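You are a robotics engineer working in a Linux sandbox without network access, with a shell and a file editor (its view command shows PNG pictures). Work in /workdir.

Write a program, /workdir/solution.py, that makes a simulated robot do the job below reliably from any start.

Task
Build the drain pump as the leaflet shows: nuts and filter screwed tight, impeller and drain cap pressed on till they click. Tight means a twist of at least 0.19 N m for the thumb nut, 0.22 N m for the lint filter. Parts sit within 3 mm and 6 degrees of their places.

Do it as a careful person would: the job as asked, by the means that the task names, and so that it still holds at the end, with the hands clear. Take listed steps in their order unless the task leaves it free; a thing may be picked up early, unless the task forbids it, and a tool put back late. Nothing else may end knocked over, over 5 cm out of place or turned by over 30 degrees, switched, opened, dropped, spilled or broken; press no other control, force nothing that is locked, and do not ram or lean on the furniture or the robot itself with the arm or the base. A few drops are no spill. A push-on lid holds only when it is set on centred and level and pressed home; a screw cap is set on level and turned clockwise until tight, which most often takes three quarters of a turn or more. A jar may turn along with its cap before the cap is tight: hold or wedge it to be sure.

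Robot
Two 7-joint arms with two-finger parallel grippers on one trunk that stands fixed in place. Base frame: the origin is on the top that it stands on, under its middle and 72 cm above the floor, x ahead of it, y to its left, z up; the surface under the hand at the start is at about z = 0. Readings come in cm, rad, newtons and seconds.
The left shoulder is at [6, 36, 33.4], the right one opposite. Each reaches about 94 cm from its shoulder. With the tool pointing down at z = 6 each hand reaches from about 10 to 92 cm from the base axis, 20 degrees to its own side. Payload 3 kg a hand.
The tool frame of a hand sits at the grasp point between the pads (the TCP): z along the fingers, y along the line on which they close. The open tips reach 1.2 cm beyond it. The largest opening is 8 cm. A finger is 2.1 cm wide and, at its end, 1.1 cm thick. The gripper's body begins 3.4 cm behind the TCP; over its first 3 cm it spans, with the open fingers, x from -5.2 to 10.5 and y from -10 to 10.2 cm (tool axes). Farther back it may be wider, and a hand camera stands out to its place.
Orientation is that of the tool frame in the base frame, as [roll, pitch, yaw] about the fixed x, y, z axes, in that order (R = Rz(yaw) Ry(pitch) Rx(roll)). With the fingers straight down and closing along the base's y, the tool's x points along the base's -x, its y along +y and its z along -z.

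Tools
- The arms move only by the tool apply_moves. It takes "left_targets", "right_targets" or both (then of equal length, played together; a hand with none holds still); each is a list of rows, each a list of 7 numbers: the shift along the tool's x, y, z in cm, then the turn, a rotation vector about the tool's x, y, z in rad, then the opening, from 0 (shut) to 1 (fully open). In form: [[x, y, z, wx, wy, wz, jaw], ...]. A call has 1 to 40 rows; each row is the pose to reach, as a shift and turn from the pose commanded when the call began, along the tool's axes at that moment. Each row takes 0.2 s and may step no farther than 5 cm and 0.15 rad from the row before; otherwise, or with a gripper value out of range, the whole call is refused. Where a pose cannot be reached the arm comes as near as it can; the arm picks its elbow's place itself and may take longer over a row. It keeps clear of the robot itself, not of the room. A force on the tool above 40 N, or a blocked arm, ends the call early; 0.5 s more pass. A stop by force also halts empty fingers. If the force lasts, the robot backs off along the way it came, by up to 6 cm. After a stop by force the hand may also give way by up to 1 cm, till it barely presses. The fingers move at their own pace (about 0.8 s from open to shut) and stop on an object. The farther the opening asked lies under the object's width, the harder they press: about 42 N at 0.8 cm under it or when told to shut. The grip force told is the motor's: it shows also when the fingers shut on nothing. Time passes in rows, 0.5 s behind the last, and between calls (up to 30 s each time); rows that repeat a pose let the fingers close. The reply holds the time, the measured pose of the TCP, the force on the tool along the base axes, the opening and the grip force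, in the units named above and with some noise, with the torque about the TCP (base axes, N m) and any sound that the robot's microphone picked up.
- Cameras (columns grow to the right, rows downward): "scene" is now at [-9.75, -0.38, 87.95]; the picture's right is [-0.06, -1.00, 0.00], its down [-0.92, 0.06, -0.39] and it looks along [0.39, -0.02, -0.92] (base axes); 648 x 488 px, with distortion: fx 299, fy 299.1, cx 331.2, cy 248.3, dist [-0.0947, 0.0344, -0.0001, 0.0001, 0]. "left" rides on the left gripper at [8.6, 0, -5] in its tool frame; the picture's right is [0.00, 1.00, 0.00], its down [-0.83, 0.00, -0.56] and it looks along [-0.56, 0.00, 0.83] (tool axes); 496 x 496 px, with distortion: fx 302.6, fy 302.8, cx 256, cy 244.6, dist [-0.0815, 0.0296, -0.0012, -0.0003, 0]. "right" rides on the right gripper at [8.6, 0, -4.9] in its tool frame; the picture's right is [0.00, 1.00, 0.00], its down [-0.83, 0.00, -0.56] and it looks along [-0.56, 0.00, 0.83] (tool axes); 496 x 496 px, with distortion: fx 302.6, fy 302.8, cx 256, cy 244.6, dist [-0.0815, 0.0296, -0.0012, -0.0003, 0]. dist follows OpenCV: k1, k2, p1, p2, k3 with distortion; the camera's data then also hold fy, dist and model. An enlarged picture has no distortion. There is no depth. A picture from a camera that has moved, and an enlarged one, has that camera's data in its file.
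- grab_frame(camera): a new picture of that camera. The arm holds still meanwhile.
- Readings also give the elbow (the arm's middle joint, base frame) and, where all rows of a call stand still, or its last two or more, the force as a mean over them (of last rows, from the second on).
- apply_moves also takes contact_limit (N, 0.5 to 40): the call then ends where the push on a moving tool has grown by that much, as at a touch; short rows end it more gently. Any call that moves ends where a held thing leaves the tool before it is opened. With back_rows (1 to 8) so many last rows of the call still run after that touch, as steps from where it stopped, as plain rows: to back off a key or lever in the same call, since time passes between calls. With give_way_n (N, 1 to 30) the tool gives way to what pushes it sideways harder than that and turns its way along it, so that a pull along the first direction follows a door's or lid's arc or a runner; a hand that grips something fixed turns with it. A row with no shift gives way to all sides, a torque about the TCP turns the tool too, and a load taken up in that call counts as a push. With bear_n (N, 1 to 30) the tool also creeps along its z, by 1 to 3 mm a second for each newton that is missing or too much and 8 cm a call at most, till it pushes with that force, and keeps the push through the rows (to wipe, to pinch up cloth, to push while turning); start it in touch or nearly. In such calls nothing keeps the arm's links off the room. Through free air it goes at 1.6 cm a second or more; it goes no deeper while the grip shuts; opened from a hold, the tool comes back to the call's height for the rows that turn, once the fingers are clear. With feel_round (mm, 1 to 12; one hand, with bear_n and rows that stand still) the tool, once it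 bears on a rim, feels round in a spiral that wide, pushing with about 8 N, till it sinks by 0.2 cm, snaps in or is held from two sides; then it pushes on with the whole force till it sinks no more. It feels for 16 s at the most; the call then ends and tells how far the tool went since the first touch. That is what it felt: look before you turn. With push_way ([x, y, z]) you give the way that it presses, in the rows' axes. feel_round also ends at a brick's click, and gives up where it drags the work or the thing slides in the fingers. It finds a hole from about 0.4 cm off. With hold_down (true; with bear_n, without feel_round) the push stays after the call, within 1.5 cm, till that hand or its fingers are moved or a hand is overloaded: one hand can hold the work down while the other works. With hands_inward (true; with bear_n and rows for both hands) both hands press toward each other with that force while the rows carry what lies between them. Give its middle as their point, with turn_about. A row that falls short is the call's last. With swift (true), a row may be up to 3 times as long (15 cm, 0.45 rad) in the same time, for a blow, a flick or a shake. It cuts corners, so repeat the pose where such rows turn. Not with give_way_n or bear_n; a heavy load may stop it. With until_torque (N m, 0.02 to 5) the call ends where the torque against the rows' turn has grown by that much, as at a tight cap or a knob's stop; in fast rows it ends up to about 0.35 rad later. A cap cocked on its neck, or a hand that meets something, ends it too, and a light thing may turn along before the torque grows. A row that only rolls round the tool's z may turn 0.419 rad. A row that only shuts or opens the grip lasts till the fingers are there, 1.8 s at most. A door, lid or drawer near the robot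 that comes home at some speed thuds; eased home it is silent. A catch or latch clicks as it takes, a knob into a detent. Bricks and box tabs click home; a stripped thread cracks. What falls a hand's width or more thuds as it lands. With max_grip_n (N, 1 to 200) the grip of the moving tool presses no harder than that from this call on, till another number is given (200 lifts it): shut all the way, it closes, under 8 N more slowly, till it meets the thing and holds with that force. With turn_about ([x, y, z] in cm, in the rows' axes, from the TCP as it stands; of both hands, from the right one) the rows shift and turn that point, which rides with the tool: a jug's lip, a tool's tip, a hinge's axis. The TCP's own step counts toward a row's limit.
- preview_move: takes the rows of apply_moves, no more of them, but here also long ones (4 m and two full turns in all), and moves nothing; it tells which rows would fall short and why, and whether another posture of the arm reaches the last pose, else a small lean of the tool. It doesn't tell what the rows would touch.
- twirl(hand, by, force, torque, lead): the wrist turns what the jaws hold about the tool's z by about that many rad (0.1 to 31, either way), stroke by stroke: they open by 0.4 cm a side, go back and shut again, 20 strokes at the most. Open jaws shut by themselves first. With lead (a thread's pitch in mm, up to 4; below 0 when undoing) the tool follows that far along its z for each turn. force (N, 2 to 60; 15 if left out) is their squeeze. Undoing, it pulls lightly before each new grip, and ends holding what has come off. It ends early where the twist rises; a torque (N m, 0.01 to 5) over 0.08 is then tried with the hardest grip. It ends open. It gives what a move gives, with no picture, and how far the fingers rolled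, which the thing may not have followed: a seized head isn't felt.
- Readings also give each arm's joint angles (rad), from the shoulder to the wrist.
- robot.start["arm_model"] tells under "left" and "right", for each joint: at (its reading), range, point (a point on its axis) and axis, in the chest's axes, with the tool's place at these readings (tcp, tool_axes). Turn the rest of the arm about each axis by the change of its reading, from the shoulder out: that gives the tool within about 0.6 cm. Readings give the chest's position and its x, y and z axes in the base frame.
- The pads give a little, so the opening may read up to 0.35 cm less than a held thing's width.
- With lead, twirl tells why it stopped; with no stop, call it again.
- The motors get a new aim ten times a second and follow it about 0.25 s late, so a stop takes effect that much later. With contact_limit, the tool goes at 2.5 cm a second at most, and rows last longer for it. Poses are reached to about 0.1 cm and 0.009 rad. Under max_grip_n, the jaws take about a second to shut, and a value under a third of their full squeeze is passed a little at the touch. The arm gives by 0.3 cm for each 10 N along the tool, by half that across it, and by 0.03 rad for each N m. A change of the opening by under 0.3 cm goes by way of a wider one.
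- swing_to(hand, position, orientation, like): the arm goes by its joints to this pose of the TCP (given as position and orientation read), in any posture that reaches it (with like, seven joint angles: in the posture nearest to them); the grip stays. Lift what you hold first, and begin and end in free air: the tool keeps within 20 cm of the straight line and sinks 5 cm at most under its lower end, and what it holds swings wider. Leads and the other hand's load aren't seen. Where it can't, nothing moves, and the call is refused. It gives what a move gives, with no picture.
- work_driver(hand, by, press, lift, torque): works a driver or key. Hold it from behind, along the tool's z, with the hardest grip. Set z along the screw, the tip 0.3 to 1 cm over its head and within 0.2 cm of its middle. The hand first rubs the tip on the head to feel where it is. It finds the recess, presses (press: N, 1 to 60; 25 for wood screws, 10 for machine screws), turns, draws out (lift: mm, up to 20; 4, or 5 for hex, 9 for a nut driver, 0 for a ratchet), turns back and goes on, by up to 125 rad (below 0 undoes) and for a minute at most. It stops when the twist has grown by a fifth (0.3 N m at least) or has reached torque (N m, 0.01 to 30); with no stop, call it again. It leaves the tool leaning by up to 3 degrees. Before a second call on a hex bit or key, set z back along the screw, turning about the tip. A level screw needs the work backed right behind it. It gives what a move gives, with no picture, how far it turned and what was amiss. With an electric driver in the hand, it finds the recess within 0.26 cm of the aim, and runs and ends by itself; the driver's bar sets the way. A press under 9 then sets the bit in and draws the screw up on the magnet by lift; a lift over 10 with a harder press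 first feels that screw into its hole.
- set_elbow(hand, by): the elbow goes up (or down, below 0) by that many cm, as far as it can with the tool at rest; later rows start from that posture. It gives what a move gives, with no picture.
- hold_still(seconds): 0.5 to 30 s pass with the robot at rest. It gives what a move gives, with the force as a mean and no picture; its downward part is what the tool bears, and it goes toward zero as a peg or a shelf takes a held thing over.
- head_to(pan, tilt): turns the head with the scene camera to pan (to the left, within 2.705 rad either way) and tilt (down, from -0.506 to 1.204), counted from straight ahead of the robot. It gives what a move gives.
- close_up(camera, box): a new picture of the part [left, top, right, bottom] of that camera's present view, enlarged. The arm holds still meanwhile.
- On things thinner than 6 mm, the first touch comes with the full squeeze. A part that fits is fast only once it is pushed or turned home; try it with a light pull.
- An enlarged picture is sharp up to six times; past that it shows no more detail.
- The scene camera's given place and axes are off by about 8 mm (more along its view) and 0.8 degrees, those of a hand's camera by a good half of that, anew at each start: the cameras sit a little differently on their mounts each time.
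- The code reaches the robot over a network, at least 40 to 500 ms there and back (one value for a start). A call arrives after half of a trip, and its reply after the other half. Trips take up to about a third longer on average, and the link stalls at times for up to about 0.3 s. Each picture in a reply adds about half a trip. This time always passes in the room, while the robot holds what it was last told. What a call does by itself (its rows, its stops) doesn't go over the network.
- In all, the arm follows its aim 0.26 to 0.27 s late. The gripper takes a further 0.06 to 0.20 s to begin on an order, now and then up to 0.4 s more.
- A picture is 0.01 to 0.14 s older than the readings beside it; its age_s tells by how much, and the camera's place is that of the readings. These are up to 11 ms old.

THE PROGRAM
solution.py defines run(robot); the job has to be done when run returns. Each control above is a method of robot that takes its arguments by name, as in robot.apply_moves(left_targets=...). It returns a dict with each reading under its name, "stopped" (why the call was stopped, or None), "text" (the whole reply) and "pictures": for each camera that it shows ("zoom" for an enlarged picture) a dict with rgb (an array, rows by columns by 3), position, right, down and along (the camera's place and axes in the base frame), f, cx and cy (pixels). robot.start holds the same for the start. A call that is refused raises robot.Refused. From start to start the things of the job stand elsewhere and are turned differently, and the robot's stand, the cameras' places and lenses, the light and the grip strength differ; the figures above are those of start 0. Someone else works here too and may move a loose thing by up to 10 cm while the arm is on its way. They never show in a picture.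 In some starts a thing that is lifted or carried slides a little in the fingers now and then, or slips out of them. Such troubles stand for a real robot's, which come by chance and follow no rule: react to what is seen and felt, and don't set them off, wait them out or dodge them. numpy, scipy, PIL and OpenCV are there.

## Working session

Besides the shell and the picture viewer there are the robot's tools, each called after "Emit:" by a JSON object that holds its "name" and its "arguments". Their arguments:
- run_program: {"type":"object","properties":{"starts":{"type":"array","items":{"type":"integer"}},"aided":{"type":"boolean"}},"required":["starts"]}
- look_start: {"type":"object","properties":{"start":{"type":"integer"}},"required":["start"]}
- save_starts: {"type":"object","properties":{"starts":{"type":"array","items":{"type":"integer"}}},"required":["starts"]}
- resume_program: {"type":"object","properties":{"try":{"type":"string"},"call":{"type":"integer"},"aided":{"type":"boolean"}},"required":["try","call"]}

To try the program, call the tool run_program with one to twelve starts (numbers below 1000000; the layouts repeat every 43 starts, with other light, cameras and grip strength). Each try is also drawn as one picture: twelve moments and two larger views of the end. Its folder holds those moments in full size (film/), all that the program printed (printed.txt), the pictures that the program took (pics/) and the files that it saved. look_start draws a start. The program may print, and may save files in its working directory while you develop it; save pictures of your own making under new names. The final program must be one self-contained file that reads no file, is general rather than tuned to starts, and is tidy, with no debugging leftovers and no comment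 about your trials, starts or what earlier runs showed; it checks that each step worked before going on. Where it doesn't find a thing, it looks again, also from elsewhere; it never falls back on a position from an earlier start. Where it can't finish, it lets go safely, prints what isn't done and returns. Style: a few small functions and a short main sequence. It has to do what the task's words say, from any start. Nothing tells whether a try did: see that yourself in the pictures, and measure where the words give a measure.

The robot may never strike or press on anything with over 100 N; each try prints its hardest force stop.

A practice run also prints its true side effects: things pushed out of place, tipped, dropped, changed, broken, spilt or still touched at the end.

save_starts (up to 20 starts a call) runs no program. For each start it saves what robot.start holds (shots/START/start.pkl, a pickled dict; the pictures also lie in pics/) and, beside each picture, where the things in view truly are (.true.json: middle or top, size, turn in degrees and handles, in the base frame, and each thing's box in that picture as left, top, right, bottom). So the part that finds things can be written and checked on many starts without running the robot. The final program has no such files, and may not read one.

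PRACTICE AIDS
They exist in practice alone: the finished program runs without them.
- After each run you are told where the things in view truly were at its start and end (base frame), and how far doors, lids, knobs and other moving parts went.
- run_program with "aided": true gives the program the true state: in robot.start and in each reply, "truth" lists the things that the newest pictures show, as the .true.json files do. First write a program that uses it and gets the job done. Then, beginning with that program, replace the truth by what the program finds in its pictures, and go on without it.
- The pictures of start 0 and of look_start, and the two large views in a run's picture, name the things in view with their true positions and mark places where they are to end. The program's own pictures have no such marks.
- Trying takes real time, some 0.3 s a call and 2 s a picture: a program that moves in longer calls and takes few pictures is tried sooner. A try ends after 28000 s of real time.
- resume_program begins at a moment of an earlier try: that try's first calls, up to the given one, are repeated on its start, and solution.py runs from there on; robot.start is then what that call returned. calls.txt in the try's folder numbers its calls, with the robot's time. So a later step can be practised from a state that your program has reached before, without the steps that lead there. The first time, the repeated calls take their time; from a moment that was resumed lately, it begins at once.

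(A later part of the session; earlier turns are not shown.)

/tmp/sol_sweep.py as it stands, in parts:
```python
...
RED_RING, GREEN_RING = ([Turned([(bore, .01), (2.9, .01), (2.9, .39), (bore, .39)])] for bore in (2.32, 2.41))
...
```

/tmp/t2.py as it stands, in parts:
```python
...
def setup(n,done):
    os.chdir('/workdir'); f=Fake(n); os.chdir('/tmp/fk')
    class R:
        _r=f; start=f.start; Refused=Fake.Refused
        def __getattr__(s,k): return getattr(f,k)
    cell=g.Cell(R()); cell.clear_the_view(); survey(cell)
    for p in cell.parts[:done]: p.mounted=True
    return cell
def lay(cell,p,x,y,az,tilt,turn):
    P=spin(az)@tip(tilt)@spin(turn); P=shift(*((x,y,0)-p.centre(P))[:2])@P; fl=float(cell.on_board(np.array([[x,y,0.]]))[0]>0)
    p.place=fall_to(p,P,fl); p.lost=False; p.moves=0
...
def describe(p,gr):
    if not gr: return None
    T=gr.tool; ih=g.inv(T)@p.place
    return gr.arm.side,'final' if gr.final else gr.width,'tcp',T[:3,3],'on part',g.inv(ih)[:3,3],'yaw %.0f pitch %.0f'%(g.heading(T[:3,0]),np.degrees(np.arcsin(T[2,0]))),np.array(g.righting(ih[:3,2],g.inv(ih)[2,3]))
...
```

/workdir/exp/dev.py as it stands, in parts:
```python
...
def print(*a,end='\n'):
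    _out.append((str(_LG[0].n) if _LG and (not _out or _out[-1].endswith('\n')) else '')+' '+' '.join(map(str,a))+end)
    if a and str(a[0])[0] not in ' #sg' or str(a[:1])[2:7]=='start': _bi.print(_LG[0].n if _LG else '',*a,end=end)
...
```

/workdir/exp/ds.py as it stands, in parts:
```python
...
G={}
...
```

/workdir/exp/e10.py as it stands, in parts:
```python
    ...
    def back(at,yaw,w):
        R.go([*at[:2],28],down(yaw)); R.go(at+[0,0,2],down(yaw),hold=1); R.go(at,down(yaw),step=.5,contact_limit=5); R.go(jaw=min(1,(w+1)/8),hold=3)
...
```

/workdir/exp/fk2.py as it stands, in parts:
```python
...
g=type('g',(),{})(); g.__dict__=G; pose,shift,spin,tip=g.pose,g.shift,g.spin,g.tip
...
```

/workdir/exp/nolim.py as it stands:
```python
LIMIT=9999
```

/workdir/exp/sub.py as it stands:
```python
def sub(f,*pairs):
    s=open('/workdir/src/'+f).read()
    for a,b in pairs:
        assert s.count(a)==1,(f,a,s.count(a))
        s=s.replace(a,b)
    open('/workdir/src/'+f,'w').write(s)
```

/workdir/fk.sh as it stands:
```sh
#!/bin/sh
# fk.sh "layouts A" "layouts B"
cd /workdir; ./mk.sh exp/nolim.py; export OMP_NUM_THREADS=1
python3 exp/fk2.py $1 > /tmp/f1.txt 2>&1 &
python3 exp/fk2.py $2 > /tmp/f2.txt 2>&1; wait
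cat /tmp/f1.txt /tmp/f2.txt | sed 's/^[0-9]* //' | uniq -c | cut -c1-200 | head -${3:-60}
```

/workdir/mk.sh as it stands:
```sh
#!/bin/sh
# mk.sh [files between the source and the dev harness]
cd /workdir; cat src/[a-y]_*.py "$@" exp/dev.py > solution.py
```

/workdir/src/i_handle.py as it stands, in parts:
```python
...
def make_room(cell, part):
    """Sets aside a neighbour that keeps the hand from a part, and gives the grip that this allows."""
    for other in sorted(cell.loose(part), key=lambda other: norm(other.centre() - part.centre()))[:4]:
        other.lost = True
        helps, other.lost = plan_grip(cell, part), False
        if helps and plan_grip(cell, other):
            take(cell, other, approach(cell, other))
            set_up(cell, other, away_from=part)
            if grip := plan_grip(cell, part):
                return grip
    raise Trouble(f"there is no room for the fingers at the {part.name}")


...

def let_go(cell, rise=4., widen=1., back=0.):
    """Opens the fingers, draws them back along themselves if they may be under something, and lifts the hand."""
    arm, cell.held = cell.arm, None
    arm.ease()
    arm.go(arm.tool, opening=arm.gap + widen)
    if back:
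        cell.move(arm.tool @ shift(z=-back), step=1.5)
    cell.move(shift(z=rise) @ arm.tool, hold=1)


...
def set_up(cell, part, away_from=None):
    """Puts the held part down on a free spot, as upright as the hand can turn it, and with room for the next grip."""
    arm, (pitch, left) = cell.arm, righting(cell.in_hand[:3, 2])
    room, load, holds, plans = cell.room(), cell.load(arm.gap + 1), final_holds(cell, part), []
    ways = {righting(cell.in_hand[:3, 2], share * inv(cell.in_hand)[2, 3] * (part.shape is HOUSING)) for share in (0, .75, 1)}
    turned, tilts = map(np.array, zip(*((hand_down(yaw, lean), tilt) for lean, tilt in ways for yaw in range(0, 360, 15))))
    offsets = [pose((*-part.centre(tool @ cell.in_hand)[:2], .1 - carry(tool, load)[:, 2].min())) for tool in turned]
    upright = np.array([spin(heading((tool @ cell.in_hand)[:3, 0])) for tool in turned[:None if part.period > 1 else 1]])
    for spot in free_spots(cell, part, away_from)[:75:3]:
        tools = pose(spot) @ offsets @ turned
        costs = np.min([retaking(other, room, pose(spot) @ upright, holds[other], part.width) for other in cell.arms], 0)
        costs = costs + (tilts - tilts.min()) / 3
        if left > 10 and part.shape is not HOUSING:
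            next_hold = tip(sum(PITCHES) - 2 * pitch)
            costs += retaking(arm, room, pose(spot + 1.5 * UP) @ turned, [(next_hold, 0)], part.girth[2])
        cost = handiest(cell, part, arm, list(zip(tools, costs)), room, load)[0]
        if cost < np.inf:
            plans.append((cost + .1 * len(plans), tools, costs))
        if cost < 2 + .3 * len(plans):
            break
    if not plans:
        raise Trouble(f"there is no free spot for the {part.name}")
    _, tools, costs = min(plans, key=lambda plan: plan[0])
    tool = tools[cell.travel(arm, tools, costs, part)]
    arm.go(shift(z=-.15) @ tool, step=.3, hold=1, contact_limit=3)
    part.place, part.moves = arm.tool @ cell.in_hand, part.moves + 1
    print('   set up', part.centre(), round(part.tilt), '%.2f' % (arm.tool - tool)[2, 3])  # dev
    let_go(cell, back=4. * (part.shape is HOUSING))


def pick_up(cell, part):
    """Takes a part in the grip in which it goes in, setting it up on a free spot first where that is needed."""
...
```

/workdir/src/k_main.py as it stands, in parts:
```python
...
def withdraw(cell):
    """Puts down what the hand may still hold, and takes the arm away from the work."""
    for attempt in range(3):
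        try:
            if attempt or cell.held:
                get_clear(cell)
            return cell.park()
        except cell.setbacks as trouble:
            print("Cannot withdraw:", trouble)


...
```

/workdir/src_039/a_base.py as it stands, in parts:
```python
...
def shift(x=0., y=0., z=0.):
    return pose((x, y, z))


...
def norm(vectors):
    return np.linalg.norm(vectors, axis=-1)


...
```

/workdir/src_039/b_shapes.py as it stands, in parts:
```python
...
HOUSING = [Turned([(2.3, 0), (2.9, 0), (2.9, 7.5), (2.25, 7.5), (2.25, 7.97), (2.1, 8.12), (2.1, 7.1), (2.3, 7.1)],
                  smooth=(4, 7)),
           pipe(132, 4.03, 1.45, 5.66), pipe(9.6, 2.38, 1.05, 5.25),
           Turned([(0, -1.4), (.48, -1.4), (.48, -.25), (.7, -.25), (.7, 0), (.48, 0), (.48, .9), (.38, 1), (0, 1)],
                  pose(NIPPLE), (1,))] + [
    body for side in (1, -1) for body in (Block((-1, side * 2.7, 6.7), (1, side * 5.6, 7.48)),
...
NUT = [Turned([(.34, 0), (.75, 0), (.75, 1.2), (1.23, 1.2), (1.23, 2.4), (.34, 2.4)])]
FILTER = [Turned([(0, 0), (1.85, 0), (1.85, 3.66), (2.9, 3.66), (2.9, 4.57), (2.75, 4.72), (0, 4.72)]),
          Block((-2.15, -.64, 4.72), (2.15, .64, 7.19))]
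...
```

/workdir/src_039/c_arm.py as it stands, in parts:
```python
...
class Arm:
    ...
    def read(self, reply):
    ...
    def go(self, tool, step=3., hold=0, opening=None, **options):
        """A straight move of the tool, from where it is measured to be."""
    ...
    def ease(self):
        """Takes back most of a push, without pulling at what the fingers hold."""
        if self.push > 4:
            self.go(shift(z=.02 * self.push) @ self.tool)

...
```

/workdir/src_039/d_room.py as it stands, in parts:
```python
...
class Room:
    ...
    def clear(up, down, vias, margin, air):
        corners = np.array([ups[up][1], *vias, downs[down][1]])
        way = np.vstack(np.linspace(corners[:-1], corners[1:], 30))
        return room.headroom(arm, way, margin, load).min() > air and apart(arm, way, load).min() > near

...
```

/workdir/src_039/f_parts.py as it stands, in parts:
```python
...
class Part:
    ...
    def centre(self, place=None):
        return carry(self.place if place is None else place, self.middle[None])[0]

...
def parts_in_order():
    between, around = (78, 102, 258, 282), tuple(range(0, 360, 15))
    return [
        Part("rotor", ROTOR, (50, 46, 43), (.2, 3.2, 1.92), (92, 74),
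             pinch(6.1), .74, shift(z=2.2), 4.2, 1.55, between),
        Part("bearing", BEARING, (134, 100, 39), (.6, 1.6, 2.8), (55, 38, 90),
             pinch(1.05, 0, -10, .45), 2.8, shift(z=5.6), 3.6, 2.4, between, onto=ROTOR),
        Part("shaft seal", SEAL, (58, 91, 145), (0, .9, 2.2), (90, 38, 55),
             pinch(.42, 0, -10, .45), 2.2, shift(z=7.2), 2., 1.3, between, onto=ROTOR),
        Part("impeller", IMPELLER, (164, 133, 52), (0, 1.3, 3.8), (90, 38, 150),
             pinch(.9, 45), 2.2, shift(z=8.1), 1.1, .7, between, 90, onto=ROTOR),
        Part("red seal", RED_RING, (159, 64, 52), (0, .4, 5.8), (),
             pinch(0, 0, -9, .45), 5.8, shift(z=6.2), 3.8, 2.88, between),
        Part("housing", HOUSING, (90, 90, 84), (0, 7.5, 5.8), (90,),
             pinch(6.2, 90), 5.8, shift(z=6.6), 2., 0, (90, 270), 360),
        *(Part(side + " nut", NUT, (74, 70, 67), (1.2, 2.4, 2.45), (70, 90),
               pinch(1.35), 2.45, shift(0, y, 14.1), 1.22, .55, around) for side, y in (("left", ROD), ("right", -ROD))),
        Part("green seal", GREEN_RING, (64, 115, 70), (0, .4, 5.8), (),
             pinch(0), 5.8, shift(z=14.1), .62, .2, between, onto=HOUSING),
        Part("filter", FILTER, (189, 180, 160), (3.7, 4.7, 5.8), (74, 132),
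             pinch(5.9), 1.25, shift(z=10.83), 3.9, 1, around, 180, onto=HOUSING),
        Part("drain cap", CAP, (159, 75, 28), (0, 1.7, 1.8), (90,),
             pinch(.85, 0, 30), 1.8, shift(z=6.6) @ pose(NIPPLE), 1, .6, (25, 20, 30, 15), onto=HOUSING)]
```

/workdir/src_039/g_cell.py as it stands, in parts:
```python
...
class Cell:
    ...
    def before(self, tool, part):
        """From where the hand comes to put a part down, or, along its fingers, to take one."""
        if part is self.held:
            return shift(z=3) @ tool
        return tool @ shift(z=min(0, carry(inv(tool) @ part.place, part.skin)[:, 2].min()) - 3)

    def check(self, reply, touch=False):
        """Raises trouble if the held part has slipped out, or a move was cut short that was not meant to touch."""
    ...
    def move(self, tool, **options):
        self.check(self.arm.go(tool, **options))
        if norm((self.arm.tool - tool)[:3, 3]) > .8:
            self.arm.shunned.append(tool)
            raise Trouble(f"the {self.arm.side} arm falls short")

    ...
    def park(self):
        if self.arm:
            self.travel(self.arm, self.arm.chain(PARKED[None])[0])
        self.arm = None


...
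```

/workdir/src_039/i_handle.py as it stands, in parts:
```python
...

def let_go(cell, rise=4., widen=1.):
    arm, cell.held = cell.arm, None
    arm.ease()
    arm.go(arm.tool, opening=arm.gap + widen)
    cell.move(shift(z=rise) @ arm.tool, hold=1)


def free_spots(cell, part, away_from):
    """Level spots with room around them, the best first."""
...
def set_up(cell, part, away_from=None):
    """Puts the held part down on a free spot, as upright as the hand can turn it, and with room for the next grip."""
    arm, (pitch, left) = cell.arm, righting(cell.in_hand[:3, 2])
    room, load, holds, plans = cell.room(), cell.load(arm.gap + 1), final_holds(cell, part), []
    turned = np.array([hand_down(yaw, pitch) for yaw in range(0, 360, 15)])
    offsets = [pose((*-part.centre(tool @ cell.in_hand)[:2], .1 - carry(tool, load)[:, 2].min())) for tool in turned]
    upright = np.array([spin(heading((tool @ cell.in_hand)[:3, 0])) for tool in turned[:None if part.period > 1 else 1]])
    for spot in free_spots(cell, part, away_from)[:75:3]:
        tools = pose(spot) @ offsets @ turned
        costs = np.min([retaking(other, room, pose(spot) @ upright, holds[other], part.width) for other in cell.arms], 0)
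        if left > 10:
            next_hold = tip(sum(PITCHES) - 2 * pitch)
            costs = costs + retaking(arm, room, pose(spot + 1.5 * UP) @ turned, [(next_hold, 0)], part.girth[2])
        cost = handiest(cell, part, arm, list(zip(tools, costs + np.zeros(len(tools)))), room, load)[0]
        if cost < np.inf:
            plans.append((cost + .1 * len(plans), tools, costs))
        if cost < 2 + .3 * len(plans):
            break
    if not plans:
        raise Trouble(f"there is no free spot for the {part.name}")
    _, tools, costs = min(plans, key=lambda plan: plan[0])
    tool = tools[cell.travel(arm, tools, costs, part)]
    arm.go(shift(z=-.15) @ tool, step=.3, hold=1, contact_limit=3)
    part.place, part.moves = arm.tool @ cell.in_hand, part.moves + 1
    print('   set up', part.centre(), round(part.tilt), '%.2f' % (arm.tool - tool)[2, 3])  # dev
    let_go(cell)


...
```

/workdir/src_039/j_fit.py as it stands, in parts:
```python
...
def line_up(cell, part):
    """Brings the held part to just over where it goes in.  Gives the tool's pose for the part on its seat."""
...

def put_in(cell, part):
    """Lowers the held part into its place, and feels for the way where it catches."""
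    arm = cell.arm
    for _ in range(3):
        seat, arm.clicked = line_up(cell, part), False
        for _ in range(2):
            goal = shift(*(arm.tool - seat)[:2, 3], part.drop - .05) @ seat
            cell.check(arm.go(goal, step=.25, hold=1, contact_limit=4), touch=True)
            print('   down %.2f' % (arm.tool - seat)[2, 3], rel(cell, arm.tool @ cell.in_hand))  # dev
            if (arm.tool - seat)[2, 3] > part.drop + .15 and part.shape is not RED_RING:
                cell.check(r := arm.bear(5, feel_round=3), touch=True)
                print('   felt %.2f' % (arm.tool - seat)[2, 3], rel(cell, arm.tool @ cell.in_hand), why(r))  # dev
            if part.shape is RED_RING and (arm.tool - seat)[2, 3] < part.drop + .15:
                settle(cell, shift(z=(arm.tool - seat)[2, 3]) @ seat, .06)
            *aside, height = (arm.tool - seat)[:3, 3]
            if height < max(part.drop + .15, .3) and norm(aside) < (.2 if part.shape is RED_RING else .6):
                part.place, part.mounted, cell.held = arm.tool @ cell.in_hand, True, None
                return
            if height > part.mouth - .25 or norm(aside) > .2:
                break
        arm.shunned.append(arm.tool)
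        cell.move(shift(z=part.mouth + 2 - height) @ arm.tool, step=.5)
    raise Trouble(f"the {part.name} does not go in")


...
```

```bash
cd /workdir && cat > /tmp/e2.py <<'E'
exec(open('/workdir/exp/sub.py').read())
sub('j_fit.py',
('''def put_in(cell, part):
''','''def caught(cell):
    """Tries with a light pull whether the held part has caught in a thread; if it has, the hand goes back."""
    arm = cell.arm
    arm.ease()
    start = arm.tool
    cell.check(arm.go(shift(z=.5) @ start, step=.25, hold=2), touch=True)
    print('   pull', arm.push, (arm.tool - start)[2, 3])  # dev
    if arm.push > -2.5:
        return False
    arm.go(start, step=.25, hold=1)
    return True


def put_in(cell, part):
'''),
('''            if height < max(part.drop + .15, .3) and norm(aside) < (.2 if part.shape is RED_RING else .6):
''','''            inside = height < max(part.drop + .15, .3) and norm(aside) < (.2 if part.shape is RED_RING else .6)
            if inside or part.shape in (NUT, FILTER) and caught(cell):
'''),
)
sub('f_parts.py',("shift(0, y, 14.1), 1.22, .55, around)","shift(0, y, 14.1), 1.22, .55, around)"))
E
python3 /tmp/e2.py; grep -rhE "^ *[0-9.]* *(down|felt)" runs/038_*/out.txt runs/037*/out.txt runs/036*/out.txt 2>/dev/null | head -3; for f in runs/03[678]_*/out.txt; do awk '/nut held/{p=1} /nut in/{p=0} p&&/down|felt/' $f | cut -c1-150; done | head -70
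```

```text
83    down 1.49 [0.02 0.03 3.69] t0.4
118    down 2.38 [-0.02 -0.07  7.98] t0.4
144    down 1.33 [-0.    0.15  8.53] t0.3
491    down 0.59 [-0.06  4.61 14.69] t0.2
525    down 0.56 [-0.03 -4.63 14.66] t0.4
282    down 1.03 [-0.01  4.54 15.12] t0.2
283    felt 0.58 [-0.04  4.48 14.67] t0.2 it sank and bears again, or is held from two sides
328    down 1.24 [ 0.07 -4.43 15.35] t0.1
329    felt 0.74 [-0.04 -4.51 14.86] t0.8 it sank and bears again, or is held from two sides
330    down 0.74 [-0.04 -4.52 14.85] t0.6
331    felt 0.74 [ 0.05 -4.51 14.85] t0.6 it sank and bears again, or is held from two sides
347    down 0.72 [-0.04 -4.51 14.83] t0.2
348    felt 0.71 [-0.03 -4.52 14.82] t0.4 it sank and bears again, or is held from two sides
349    down 0.71 [-0.05 -4.51 14.82] t0.1
350    felt 0.71 [-0.07 -4.52 14.82] t0.2 it sank and bears again, or is held from two sides
366    down 0.68 [-0.1  -4.53 14.78] t0.3
309    down 1.16 [ 0.04  4.5  15.26] t0.2
310    felt 0.60 [ 0.    4.61 14.71] t0.2 it sank and bears again, or is held from two sides
409    down 1.08 [ 0.1  -4.52 15.18] t0.2
410    felt 0.59 [ 0.06 -4.56 14.69] t0.2 it sank and bears again, or is held from two sides
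305    down 0.58 [-0.04  4.61 14.68] t0.1
352    down 0.64 [-0.   -4.75 14.74] t0.1
381    down 0.61 [-0.06  4.57 14.72] t0.6
416    down 0.67 [ 0.02 -4.66 14.78] t0.4
354    down 0.55 [-0.11  4.54 14.65] t0.4
401    down 1.05 [ 0.09 -4.5  15.15] t0.2
402    felt 0.54 [ 0.05 -4.62 14.64] t0.5 it sank and bears again, or is held from two sides
320    down 0.73 [-0.09  4.8  14.83] t0.1
321    felt 0.60 [-0.17  4.79 14.7 ] t0.5 it sank and bears again, or is held from two sides
351    down 0.59 [-0.01 -4.68 14.7 ] t0.5
521    down 0.57 [ 0.02  4.78 14.66] t0.1
555    down 0.57 [ 0.06 -4.6  14.66] t0.1
437    down 0.64 [-0.01  4.6  14.74] t0.0
469    down 0.60 [ 0.04 -4.68 14.7 ] t0.4
440    down 0.59 [-0.09  4.61 14.7 ] t0.0
484    down 1.09 [ 0.13 -4.68 15.19] t0.0
485    felt 0.62 [ 0.12 -4.76 14.72] t0.1 it sank and bears again, or is held from two sides
403    down 1.13 [ 0.01  4.48 15.24] t0.1
404    felt 0.59 [ 0.    4.56 14.7 ] t0.2 it sank and bears again, or is held from two sides
438    down 0.60 [ 0.05 -4.68 14.71] t0.2
427    down 1.04 [ 0.01  4.66 15.14] t0.3
428    felt 0.59 [-0.08  4.68 14.69] t0.4 it sank and bears again, or is held from two sides
460    down 0.59 [ 0.11 -4.68 14.69] t0.0
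292    down 0.58 [-0.04  4.63 14.68] t0.2
330    down 0.56 [-0.12 -4.7  14.66] t0.2
320    down 0.60 [-0.01  4.61 14.7 ] t0.0
352    down 0.60 [ 0.02 -4.65 14.7 ] t0.4
459    down 1.01 [-0.01  4.62 15.11] t0.2
460    felt 0.58 [ 0.    4.57 14.68] t0.2 it sank and bears again, or is held from two sides
496    down 1.10 [ 0.03 -4.54 15.2 ] t0.1
497    felt 0.59 [-0.01 -4.8  14.69] t0.1 it sank and bears again, or is held from two sides
350    down 1.02 [-0.02  4.54 15.12] t0.4
351    felt 0.55 [ 0.03  4.6  14.65] t0.5 it sank and bears again, or is held from two sides
417    down 0.60 [ 0.01 -4.53 14.71] t0.1
395    down 1.06 [ 0.06  4.61 15.15] t0.2
396    felt 0.61 [ 0.05  4.68 14.7 ] t0.1 it sank and bears again, or is held from two sides
470    down 0.80 [ 0.02 -4.65 14.9 ] t0.4
471    felt 0.57 [ 0.08 -4.63 14.67] t0.4 it sank and bears again, or is held from two sides
258    down 0.61 [ 0.01  4.63 14.71] t0.3
384    down 0.62 [ 0.21 -4.72 14.72] t0.6
289    down 1.03 [-0.06  4.65 15.13] t0.4
290    felt 0.58 [-0.08  4.69 14.68] t0.3 it sank and bears again, or is held from two sides
325    down 1.12 [ 0.09 -4.53 15.22] t0.2
326    felt 0.61 [ 0.06 -4.66 14.71] t0.4 it sank and bears again, or is held from two sides
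313    down 1.14 [ 0.03  4.6  15.24] t0.2
314    felt 0.61 [-0.04  4.72 14.71] t0.1 it sank and bears again, or is held from two sides
345    down 0.59 [ 0.14 -4.64 14.69] t0.1
348    down 0.61 [-0.08  4.66 14.71] t0.1
377    down 0.61 [ 0.05 -4.66 14.71] t0.1
378    down 1.14 [ 0.06  4.63 15.24] t0.0
379    felt 0.59 [-0.06  4.6  14.69] t0.1 it sank and bears again, or is held from two sides
446    down 0.57 [ 0.01 -4.72 14.67] t0.2
452    down 0.71 [ 0.02  4.63 14.82] t0.3
```

```bash
cd /workdir && ./mk.sh exp/nolim.py && cat > /tmp/t3.py <<'E'
__name__='x'; import sys; A=sys.argv[1:]; exec(open('/tmp/t2.py').read())
cell=setup(42,5); p=cell.parts[5]
_ap=g.approach
def ap(cell,part):
    gr=_ap(cell,part); print('    tilt %.0f'%part.tilt,part.centre(),*describe(part,gr),flush=True); return gr
G['approach']=ap; G['confirm']=lambda *a:True
for a in A:
    x,y,az,tilt,turn=map(float,a.split(',')); lay(cell,p,x,y,az,tilt,turn); cell.held=None; t=time.time(); print('CASE',a,flush=True); G['_out'].clear()
    try: g.pick_up(cell,p)
    except Exception as e: print('  EXC',repr(e))
    print('  moves',p.moves,[l.split('set up')[1].strip() for l in G['_out'] if 'set up' in l],'%.0fs'%(time.time()-t),flush=True)
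    cell.held=None; p.lost=True; cell.park()
E
export OMP_NUM_THREADS=1; (timeout 280 python3 /tmp/t3.py 17.3,-21.6,180,11,170 33,-16,150,113,170 33,-16,30,115,21 33,20,-90,142,-21 > /tmp/a.txt 2>&1 &  timeout 280 python3 /tmp/t3.py 28,-16,-30,113,170 33,-16,250,119,-21 33,-16,0,90,-132 40,-16,90,180,0 > /tmp/b.txt 2>&1; wait); cat /tmp/a.txt /tmp/b.txt | grep -v '^[0-9]' | cut -c1-220
```

```text
CASE 17.3,-21.6,180,11,170
    tilt 11 [ 17.3 -21.6   4.5] left final tcp [ 16.7 -21.6   7.8] on part [ 0.  -0.   7.3] yaw 80 pitch 2 [0. 0.]
  moves 0 [] 3s
CASE 33,-16,150,113,170
    tilt 113 [ 33. -16.   5.] left 6.7 tcp [ 32.  -15.7  10.2] on part [5.1 0.7 3. ] yaw -15 pitch 67 [-33.4  18.9]
    tilt 0 [ 34.  -16.    5.1] left final tcp [ 34.  -16.    8.3] on part [0.  0.  7.4] yaw 39 pitch 0 [-0.  0.]
  moves 1 ['[ 34.  -16.    5.7] 19 -0.15'] 36s
CASE 33,-16,30,115,21
    tilt 115 [ 33.  -16.    5.1] left 6.7 tcp [ 33.5 -13.    9.6] on part [-3.7  3.9  3.9] yaw 75 pitch -9 [63.1 61.5]
    tilt 73 [ 34. -16.   5.] left 6.7 tcp [ 36.5 -18.1   6.2] on part [-0.2  0.2  7.6] yaw 140 pitch 35 [-38.5   0. ]
    tilt 0 [ 34.  -16.    5.1] left final tcp [ 34.  -16.    8.3] on part [-0.   0.   7.3] yaw -25 pitch 0 [0. 0.]
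  moves 2 ['[ 34.  -16.    5.4] 62 -0.15', '[ 34. -16.   5.] 0 -0.15'] 56s
CASE 33,20,-90,142,-21
    tilt 142 [33.  20.   5.5] right 6.7 tcp [30.9 16.5  8.7] on part [-3.7 -3.6  3.7] yaw -105 pitch -20 [61.5 62.4]
    tilt 69 [ 34.  -16.    5.2] left 5.8 tcp [ 31.9 -15.8   6.7] on part [-0.2 -0.6  6.6] yaw -6 pitch 48 [-20.6   0. ]
    tilt 0 [ 34.  -16.    5.1] left final tcp [ 34.  -16.    8.3] on part [0.  0.  7.3] yaw -142 pitch 0 [0. 0.]
  moves 2 ['[ 34.  -16.    6.5] 62 -0.15', '[ 34. -16.   5.] 0 -0.15'] 54s
CASE 28,-16,-30,113,170
    tilt 113 [ 28. -16.   5.] right 6.7 tcp [ 28.6 -16.3  10. ] on part [4.7 0.8 2.7] yaw 150 pitch 67 [-32.   13.8]
    tilt 0 [ 34.  -16.    5.1] right final tcp [ 34.  -16.    8.3] on part [ 0.  -0.   7.3] yaw -145 pitch 0 [0. 0.]
  moves 1 ['[ 34.  -16.    5.6] 14 -0.15'] 34s
CASE 33,-16,250,119,-21
    tilt 119 [ 33.  -16.    5.2] left 6.7 tcp [ 30.4 -17.1   9.3] on part [-3.5 -3.5  3.8] yaw 55 pitch 35 [-37.7  48.8]
    tilt 69 [ 34.  -16.    5.2] left 5.8 tcp [ 31.9 -16.1   6.7] on part [-0.2 -0.6  6.6] yaw 4 pitch 48 [-20.5   0. ]
    tilt 0 [ 34.  -16.    5.1] left final tcp [ 34.  -16.    8.3] on part [-0.   0.   7.3] yaw -142 pitch 0 [-0.  0.]
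  moves 2 ['[ 34.  -16.    6.2] 49 -0.15', '[ 34. -16.   5.] 0 -0.15'] 50s
CASE 33,-16,0,90,-132
    tilt 90 [ 33.  -16.    6.7] left 6.7 tcp [ 29.  -16.    7.1] on part [ 0.3 -0.3  0. ] yaw 0 pitch 13 [48. 55.]
!! row unreachable left [ 34.  -22.5   7.2] [[ 1.3  1.5 -0.1  0.3 -0.2  2.1 -0.4]]
!! row unreachable left [ 34.  -22.5  11.2] [[ 1.3  1.5 -0.2  0.2 -0.2  2.2 -0.4]]
    tilt 43 [ 34.  -16.    5.9] left 5.8 tcp [ 34.  -14.6   7.4] on part [-0.  0.  6.] yaw 91 pitch -28 [15.1  0. ]
    tilt 0 [ 34.  -16.    5.1] left final tcp [ 34.  -16.    8.3] on part [-0.   0.   7.3] yaw 2 pitch 0 [-0.  0.]
  moves 2 ['[ 34.  -16.    6.4] 55 -0.15', '[ 34. -16.   5.] 0 -0.15'] 45s
CASE 40,-16,90,180,0
    tilt 180 [ 40.  -16.    5.1] left 5.8 tcp [ 40.6 -15.4   8.2] on part [-0.6 -0.6  1. ] yaw 45 pitch -28 [ 48. 104.]
    tilt 119 [ 36.  -16.    5.2] left 6.7 tcp [ 38.6 -17.    9.7] on part [-4.  -3.6  3.6] yaw 23 pitch -30 [61.1 27.8]
    tilt 0 [ 34.  -16.    5.1] left final tcp [ 34.  -16.    8.3] on part [-0.   0.   7.3] yaw 69 pitch 0 [0. 0.]
  moves 2 ['[ 36.  -16.    6.2] 104 -0.15', '[ 34.  -16.    5.9] 28 -0.15'] 82s
```

```bash
cd /workdir && for f in runs/03[678]_*/out.txt; do awk '/filter held/{p=1} /filter in/{p=0} p&&/down|felt/' $f | awk '{printf "%s %s; ", $2, $3}'; done; echo; cat > /tmp/e3.py <<'E'
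exec(open('/workdir/exp/sub.py').read())
sub('j_fit.py',
('''def caught(cell):
    """Tries with a light pull whether the held part has caught in a thread; if it has, the hand goes back."""
    arm = cell.arm
    arm.ease()
    start = arm.tool
    cell.check(arm.go(shift(z=.5) @ start, step=.25, hold=2), touch=True)
    print('   pull', arm.push, (arm.tool - start)[2, 3])  # dev
    if arm.push > -2.5:
        return False
    arm.go(start, step=.25, hold=1)
    return True
''','''def caught(cell, free_push):
    """Tries with a light pull whether the held part has caught in a thread; if it has, the hand goes back."""
    arm, start = cell.arm, cell.arm.tool
    cell.check(arm.go(shift(z=.35 + .03 * arm.push) @ start, step=.2, hold=4), touch=True)
    print('   pull', arm.push, free_push, (arm.tool - start)[2, 3])  # dev
    if arm.push > free_push - 2.2:
        return False
    arm.go(start, step=.2, hold=1)
    return True
'''),
('''    arm = cell.arm
    for _ in range(3):
        seat, arm.clicked = line_up(cell, part), False
''','''    arm, slack = cell.arm, .33 if part.shape is NUT else .15      # a nut stops wherever its thread happens to take
    for _ in range(3):
        seat, arm.clicked, free_push = line_up(cell, part), False, arm.push
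'''),
('''            inside = height < max(part.drop + .15, .3) and norm(aside) < (.2 if part.shape is RED_RING else .6)
            if inside or part.shape in (NUT, FILTER) and caught(cell):
''','''            inside = height < max(part.drop + slack, .3) and norm(aside) < (.2 if part.shape is RED_RING else .6)
            if inside or part.shape in (NUT, FILTER) and caught(cell, free_push):
'''),
)
sub('i_handle.py',
('''def let_go(cell, rise=4., widen=1., back=0.):
    """Opens the fingers, draws them back along themselves if they may be under something, and lifts the hand."""
    arm, cell.held = cell.arm, None
    arm.ease()
    arm.go(arm.tool, opening=arm.gap + widen)
    if back:
        cell.move(arm.tool @ shift(z=-back), step=1.5)
''','''def let_go(cell, rise=4., widen=1.):
    """Opens the fingers and lifts the hand; from under the housing's ears it draws back first."""
    arm, part, cell.held = cell.arm, cell.held, None
    arm.ease()
    arm.go(arm.tool, opening=arm.gap + widen)
    if part and part.shape is HOUSING:
        cell.check(arm.go(cell.before(arm.tool, part), step=1.5))
'''),
("let_go(cell, back=4. * (part.shape is HOUSING))","let_go(cell)"),
)
sub('k_main.py',
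('''    for attempt in range(3):
        try:
            if attempt or cell.held:
''','''    for attempt in range(4):
        try:
            if attempt > 1 and cell.held:
                cell.arm.go(shift(z=-cell.arm.tool[2, 3]) @ cell.arm.tool, step=1, contact_limit=4)
                cell.held.place = cell.arm.tool @ cell.in_hand
                let_go(cell, 6)
            if attempt or cell.held:
'''))
E
python3 /tmp/e3.py; cat exp/dev.py; grep -n "Trying again\|Stopped\|Cannot" runs/039_*/printed.txt | cut -d: -f1,3- | uniq -c | head -60
```

```text
down 0.96; down 1.01; down 0.98; down 1.06; down 0.92; down 0.93; down 0.92; down 0.92; down 0.79; down 3.51; felt 0.60; down 0.97; down 0.96; down 0.95; down 0.94; down 0.99; down 1.56; felt 0.60; down 0.97; down 0.92; down 0.83; down 1.01; down 1.01; down 0.92; down 0.92; 


# ---- dev only: logs every call and reply, checkpoints, resume
import pickle as _pk, time as _tm, traceback as _tb, base64 as _b64, zlib as _zl, builtins as _bi
class _Log:
    def __init__(s,robot):
        s._r=robot; s.clock=0; s.start=robot.start; s.Refused=robot.Refused; s.n=0; s.reading=robot.start
        if _RESUME:
            s.start=dict(_RESUME['start']); s.start['pictures']={k:dict(v,rgb=np.zeros((488,648,3) if k=='scene' else (496,496,3),np.uint8)) for k,v in s.start['pictures'].items()}; s.n=_RESUME['n']; s.reading=_RESUME['reading']
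        s.log=[('start',{},s._strip(s.start))]
    def _strip(s,r):
        r=dict(r)
        if 'pictures' in r: r['pictures']={k:{a:b for a,b in v.items() if a!='rgb'} for k,v in r['pictures'].items()}
        return r
    def __getattr__(s,n):
        def call(**kw):
            if s.clock>LIMIT: raise TimeoutError
            try: r=getattr(s._r,n)(**kw)
            except s.Refused as e: s.n+=1; s.log.append((n,kw,{'refused':str(e)})); raise
            s.n+=1; s.log.append((n,kw,s._strip(r))); s.last=r
            if 'clock' in r: s.clock=r['clock']; s.reading=s._strip(r)
            return r
        return call
    def note(s,*a): s.log.append(('note',a,{}))
_RESUME=_pk.loads(_zl.decompress(_b64.b64decode(_STATE))) if '_STATE' in globals() else None
def _state(cell):
    return dict(n=cell.robot.n,reading=cell.robot.reading,motor=cell.motor,board=cell.board,leaflet=cell.leaflet,arm=cell.arm and cell.arm.side,
        parts=[(p.place,p.mounted,p.lost) for p in cell.parts],errors=[c.error for c in[*cell.cameras.values(),cell.scene]],mounts=[c.mount for c in[*cell.cameras.values(),cell.scene]],openings=[a.opening for a in cell.arms],
        held=cell.held and cell.parts.index(cell.held),in_hand=cell.in_hand)
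def _restore(cell,S):
    cell.motor,cell.board,cell.leaflet,cell.in_hand=S['motor'],S['board'],S['leaflet'],S['in_hand']; cell.held=None if S['held'] is None else cell.parts[S['held']]
    for p,(a,b,c) in zip(cell.parts,S['parts']): p.place,p.mounted,p.lost=a,b,c
    for c,e,m in zip([*cell.cameras.values(),cell.scene],S['errors'],S['mounts']): c.error,c.mount=e,m
    for a,o in zip(cell.arms,S['openings']):
        a.opening=o; a.read(S['reading'])
        if a.side==S['arm']: cell.arm=a
def checkpoint(cell,name): cell.robot.note('state',name,_state(cell)); print('#',cell.robot.n,name,'t',cell.robot.clock)
def rel(cell,P):
    Q=inv(cell.motor)@P; return '%s t%.1f'%(Q[:3,3],angle(Q[:3,2],UP))
def why(r): return (r['stopped'] or '')[:200].split('): ')[-1].split('; the comm')[0][:60]
SKIP=globals().get('SKIP',()); GO_ON=globals().get('GO_ON',True); LIMIT=globals().get('LIMIT',3200)
_out=[]
def print(*a,end='\n'):
    _out.append((str(_LG[0].n) if _LG and (not _out or _out[-1].endswith('\n')) else '')+' '+' '.join(map(str,a))+end)
    if a and str(a[0])[0] not in ' #sg' or str(a[:1])[2:7]=='start': _bi.print(_LG[0].n if _LG else '',*a,end=end)
_LG=[]; _BAD=[]
_prepare,_install,_run=prepare,install,run
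def prepare(cell):
    if _RESUME: _restore(cell,_RESUME)
    else: _prepare(cell)
def install(cell,part):
    if part.name not in SKIP and (not part.mounted or part.name=='left nut' and not cell.parts[8].mounted) and part.name not in _BAD:
        checkpoint(cell,part.name)
        try: _install(cell,part)
        except Missing as e:
            if not GO_ON: raise
            print('FAILED',e); cell.held=None; _BAD.append(part.name)
def run(robot):
    np.set_printoptions(precision=2,suppress=True,linewidth=170)
    lg=_Log(robot); t=_tm.time(); _LG.append(lg); _BAD.clear()
    try: _run(lg)
    except Exception: print(_tb.format_exc()[-500:])
    _pk.dump(lg.log,open('log.pkl','wb')); print('calls',lg.n,'clock',lg.clock,'real',round(_tm.time()-t),'cpu',round(_tm.process_time())); open('out.txt','w').write(''.join(_out))
      1 runs/039_start27/printed.txt:Trying again: the shaft seal slipped out of the fingers
      1 runs/039_start27/printed.txt:Trying again: the housing slipped out of the fingers
     12 runs/039_start27/printed.txt:Trying again: there is no room for the fingers at the filter
      1 runs/039_start27/printed.txt:Stopped: the filter cannot be fitted.  Not done: filter, drain cap
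      1 runs/039_start37/printed.txt:Trying again: the left nut has slid between the fingers
      1 runs/039_start37/printed.txt:Trying again: stopped (left hand): the force on the tool passed its limit at 47 N (the readings are from after the stop); the commanded pose is now the measured one
      1 runs/039_start37/printed.txt:Trying again: stopped (left hand): the force on the tool passed its limit at 40 N (the readings are from after the stop); the commanded pose is now the measured one
      2 runs/039_start37/printed.txt:Trying again: stopped in row 4 (left hand): the force on the tool passed its limit at 40 N (the readings are from after the stop); the commanded pose is now the measured one
      1 runs/039_start37/printed.txt:Trying again: stopped in row 4 (left hand): the force on the tool passed its limit at 49 N (the readings are from after the stop); the commanded pose is now the measured one
      3 runs/039_start37/printed.txt:Trying again: stopped (left hand): the force on the tool passed its limit at 40 N (the readings are from after the stop); the commanded pose is now the measured one
      1 runs/039_start37/printed.txt:Trying again: stopped (left hand): the force on the tool passed its limit at 56 N (the readings are from after the stop); the commanded pose is now the measured one
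      1 runs/039_start37/printed.txt:Trying again: stopped (left hand): the force on the tool passed its limit at 40 N (the readings are from after the stop); the commanded pose is now the measured one
      1 runs/039_start37/printed.txt:Trying again: stopped in row 4 (left hand): the force on the tool passed its limit at 41 N (the readings are from after the stop); the commanded pose is now the measured one
      1 runs/039_start37/printed.txt:Stopped: the left nut cannot be fitted.  Not done: left nut, right nut, green seal, filter, drain cap
      1 runs/039_start37/printed.txt:Cannot withdraw: stopped (left hand): the force on the tool passed its limit at 40 N (the readings are from after the stop); the commanded pose is now the measured one
      1 runs/039_start37/printed.txt:Cannot withdraw: stopped (left hand): the force on the tool passed its limit at 53 N (the readings are from after the stop); the commanded pose is now the measured one
      1 runs/039_start37/printed.txt:Cannot withdraw: stopped (left hand): the force on the tool passed its limit at 40 N (the readings are from after the stop); the commanded pose is now the measured one
      1 runs/039_start39/printed.txt:Trying again: the left nut is not where it was just seen
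      1 runs/039_start40/printed.txt:Trying again: the left nut slipped out of the fingers
      1 runs/039_start41/printed.txt:Trying again: the impeller is not where it was just seen
      1 runs/039_start42/printed.txt:Trying again: the rotor slipped out of the fingers
     12 runs/039_start42/printed.txt:Trying again: the housing does not stand up
      1 runs/039_start42/printed.txt:Stopped: the housing cannot be fitted.  Not done: housing, left nut, right nut, green seal, filter, drain cap
```

```bash
cd /workdir && ls runs | grep -E '^03[2-9]' | sed 's/_start/ /' | awk '{l=$2%43; a[l]=a[l]" "$1":"$2} END{for(i=0;i<43;i++) print i":"a[i]}' | tr '\n' ';'; echo; timeout 500 ./fk.sh "19" "27" 60
```

```text
0: 032:86;1: 034:44;2: 038:131;3: 032:89;4: 032:90;5: 038:134;6: 038:135;7: 032:93 033:136;8: 038:137;9: 032:95;10: 032:96 033:139 037:182 038:225;11: 038:140;12: 032:98 033:141 037:184;13: 033:142;14: 033:143;15: 038:144;16: 033:145 038:188;17: 033:146;18: 033:147;19: 032:105;20: 035:20 037:20;21: 035:21 037:21;22: 035:22 037:22;23: 035:23 037:23;24: 035:24 037:24;25: 035:25 039:25;26: 035:26 039:26;27: 035:27 039:27;28: 036:28 037:71;29: 036:29;30: 036:30;31: 036:31;32: 036:32;33: 036:33;34: 036:34;35: 036:35;36: 039:36;37: 039:37;38: 039:38;39: 039:39;40: 039:40;41: 039:41;42: 039:42;
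      1 layout 19
      1 rotor: in, +0.0 mm from its seat
      1 bearing: in, +0.0 mm from its seat
      1 impeller: pressed on, but no click was heard, +0.0 mm from its seat
      1 red seal: in, +0.0 mm from its seat
      1 housing: in, +0.0 mm from its seat
      1 left nut: tight, +0.0 mm from its seat
      1 right nut: tight, +0.0 mm from its seat
      1 left nut: tight, +0.0 mm from its seat
      1 filter: tight, +0.0 mm from its seat
      1 drain cap: clicked home, +0.0 mm from its seat
      1 The pump is built.
      1 calls 543 clock 697.109685956686 real 174 cpu 169
      1  relays ['[32.   26.    1.75] 0 -0.15', '[38.   -6.    2.63] 113 -0.15', '[38.   -6.    2.15] 0 -0.15', '[40.   -6.    1.82] 0 -0.15', '[ 36.   -10.     4.55] 0 -0.15', '[24.   -6.    2.06] 10
      1 layout 27
      1 rotor: in, +0.0 mm from its seat
      1 bearing: in, +0.0 mm from its seat
      1 impeller: pressed on, but no click was heard, +0.0 mm from its seat
      1 red seal: in, +0.0 mm from its seat
      1 housing: in, +0.0 mm from its seat
      1 left nut: tight, +0.0 mm from its seat
      1 right nut: tight, +0.0 mm from its seat
      1 left nut: tight, +0.0 mm from its seat
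      1 filter: tight, +0.0 mm from its seat
      1 drain cap: clicked home, +0.0 mm from its seat
      1 The pump is built.
      1 calls 444 clock 528.8383390643767 real 146 cpu 141
      1  relays ['[24.   22.    1.62] 1 -0.15', '[ 36.   -16.     2.15] 0 -0.15', '[ 36.   -16.     4.86] 42 -0.15', '[ 36.   -16.     4.99] 26 -0.15']
```

```bash
cd /workdir && echo "LIMIT=3000" > exp/lim3.py && ./mk.sh exp/lim3.py && rm -rf src_040 && cp -r src src_040 && python3 exp/final.py /tmp/final_check.py
```

```text
unused def run
unused arg edges eye
undefined set()
lines 1722 longest 131 over130 1
```

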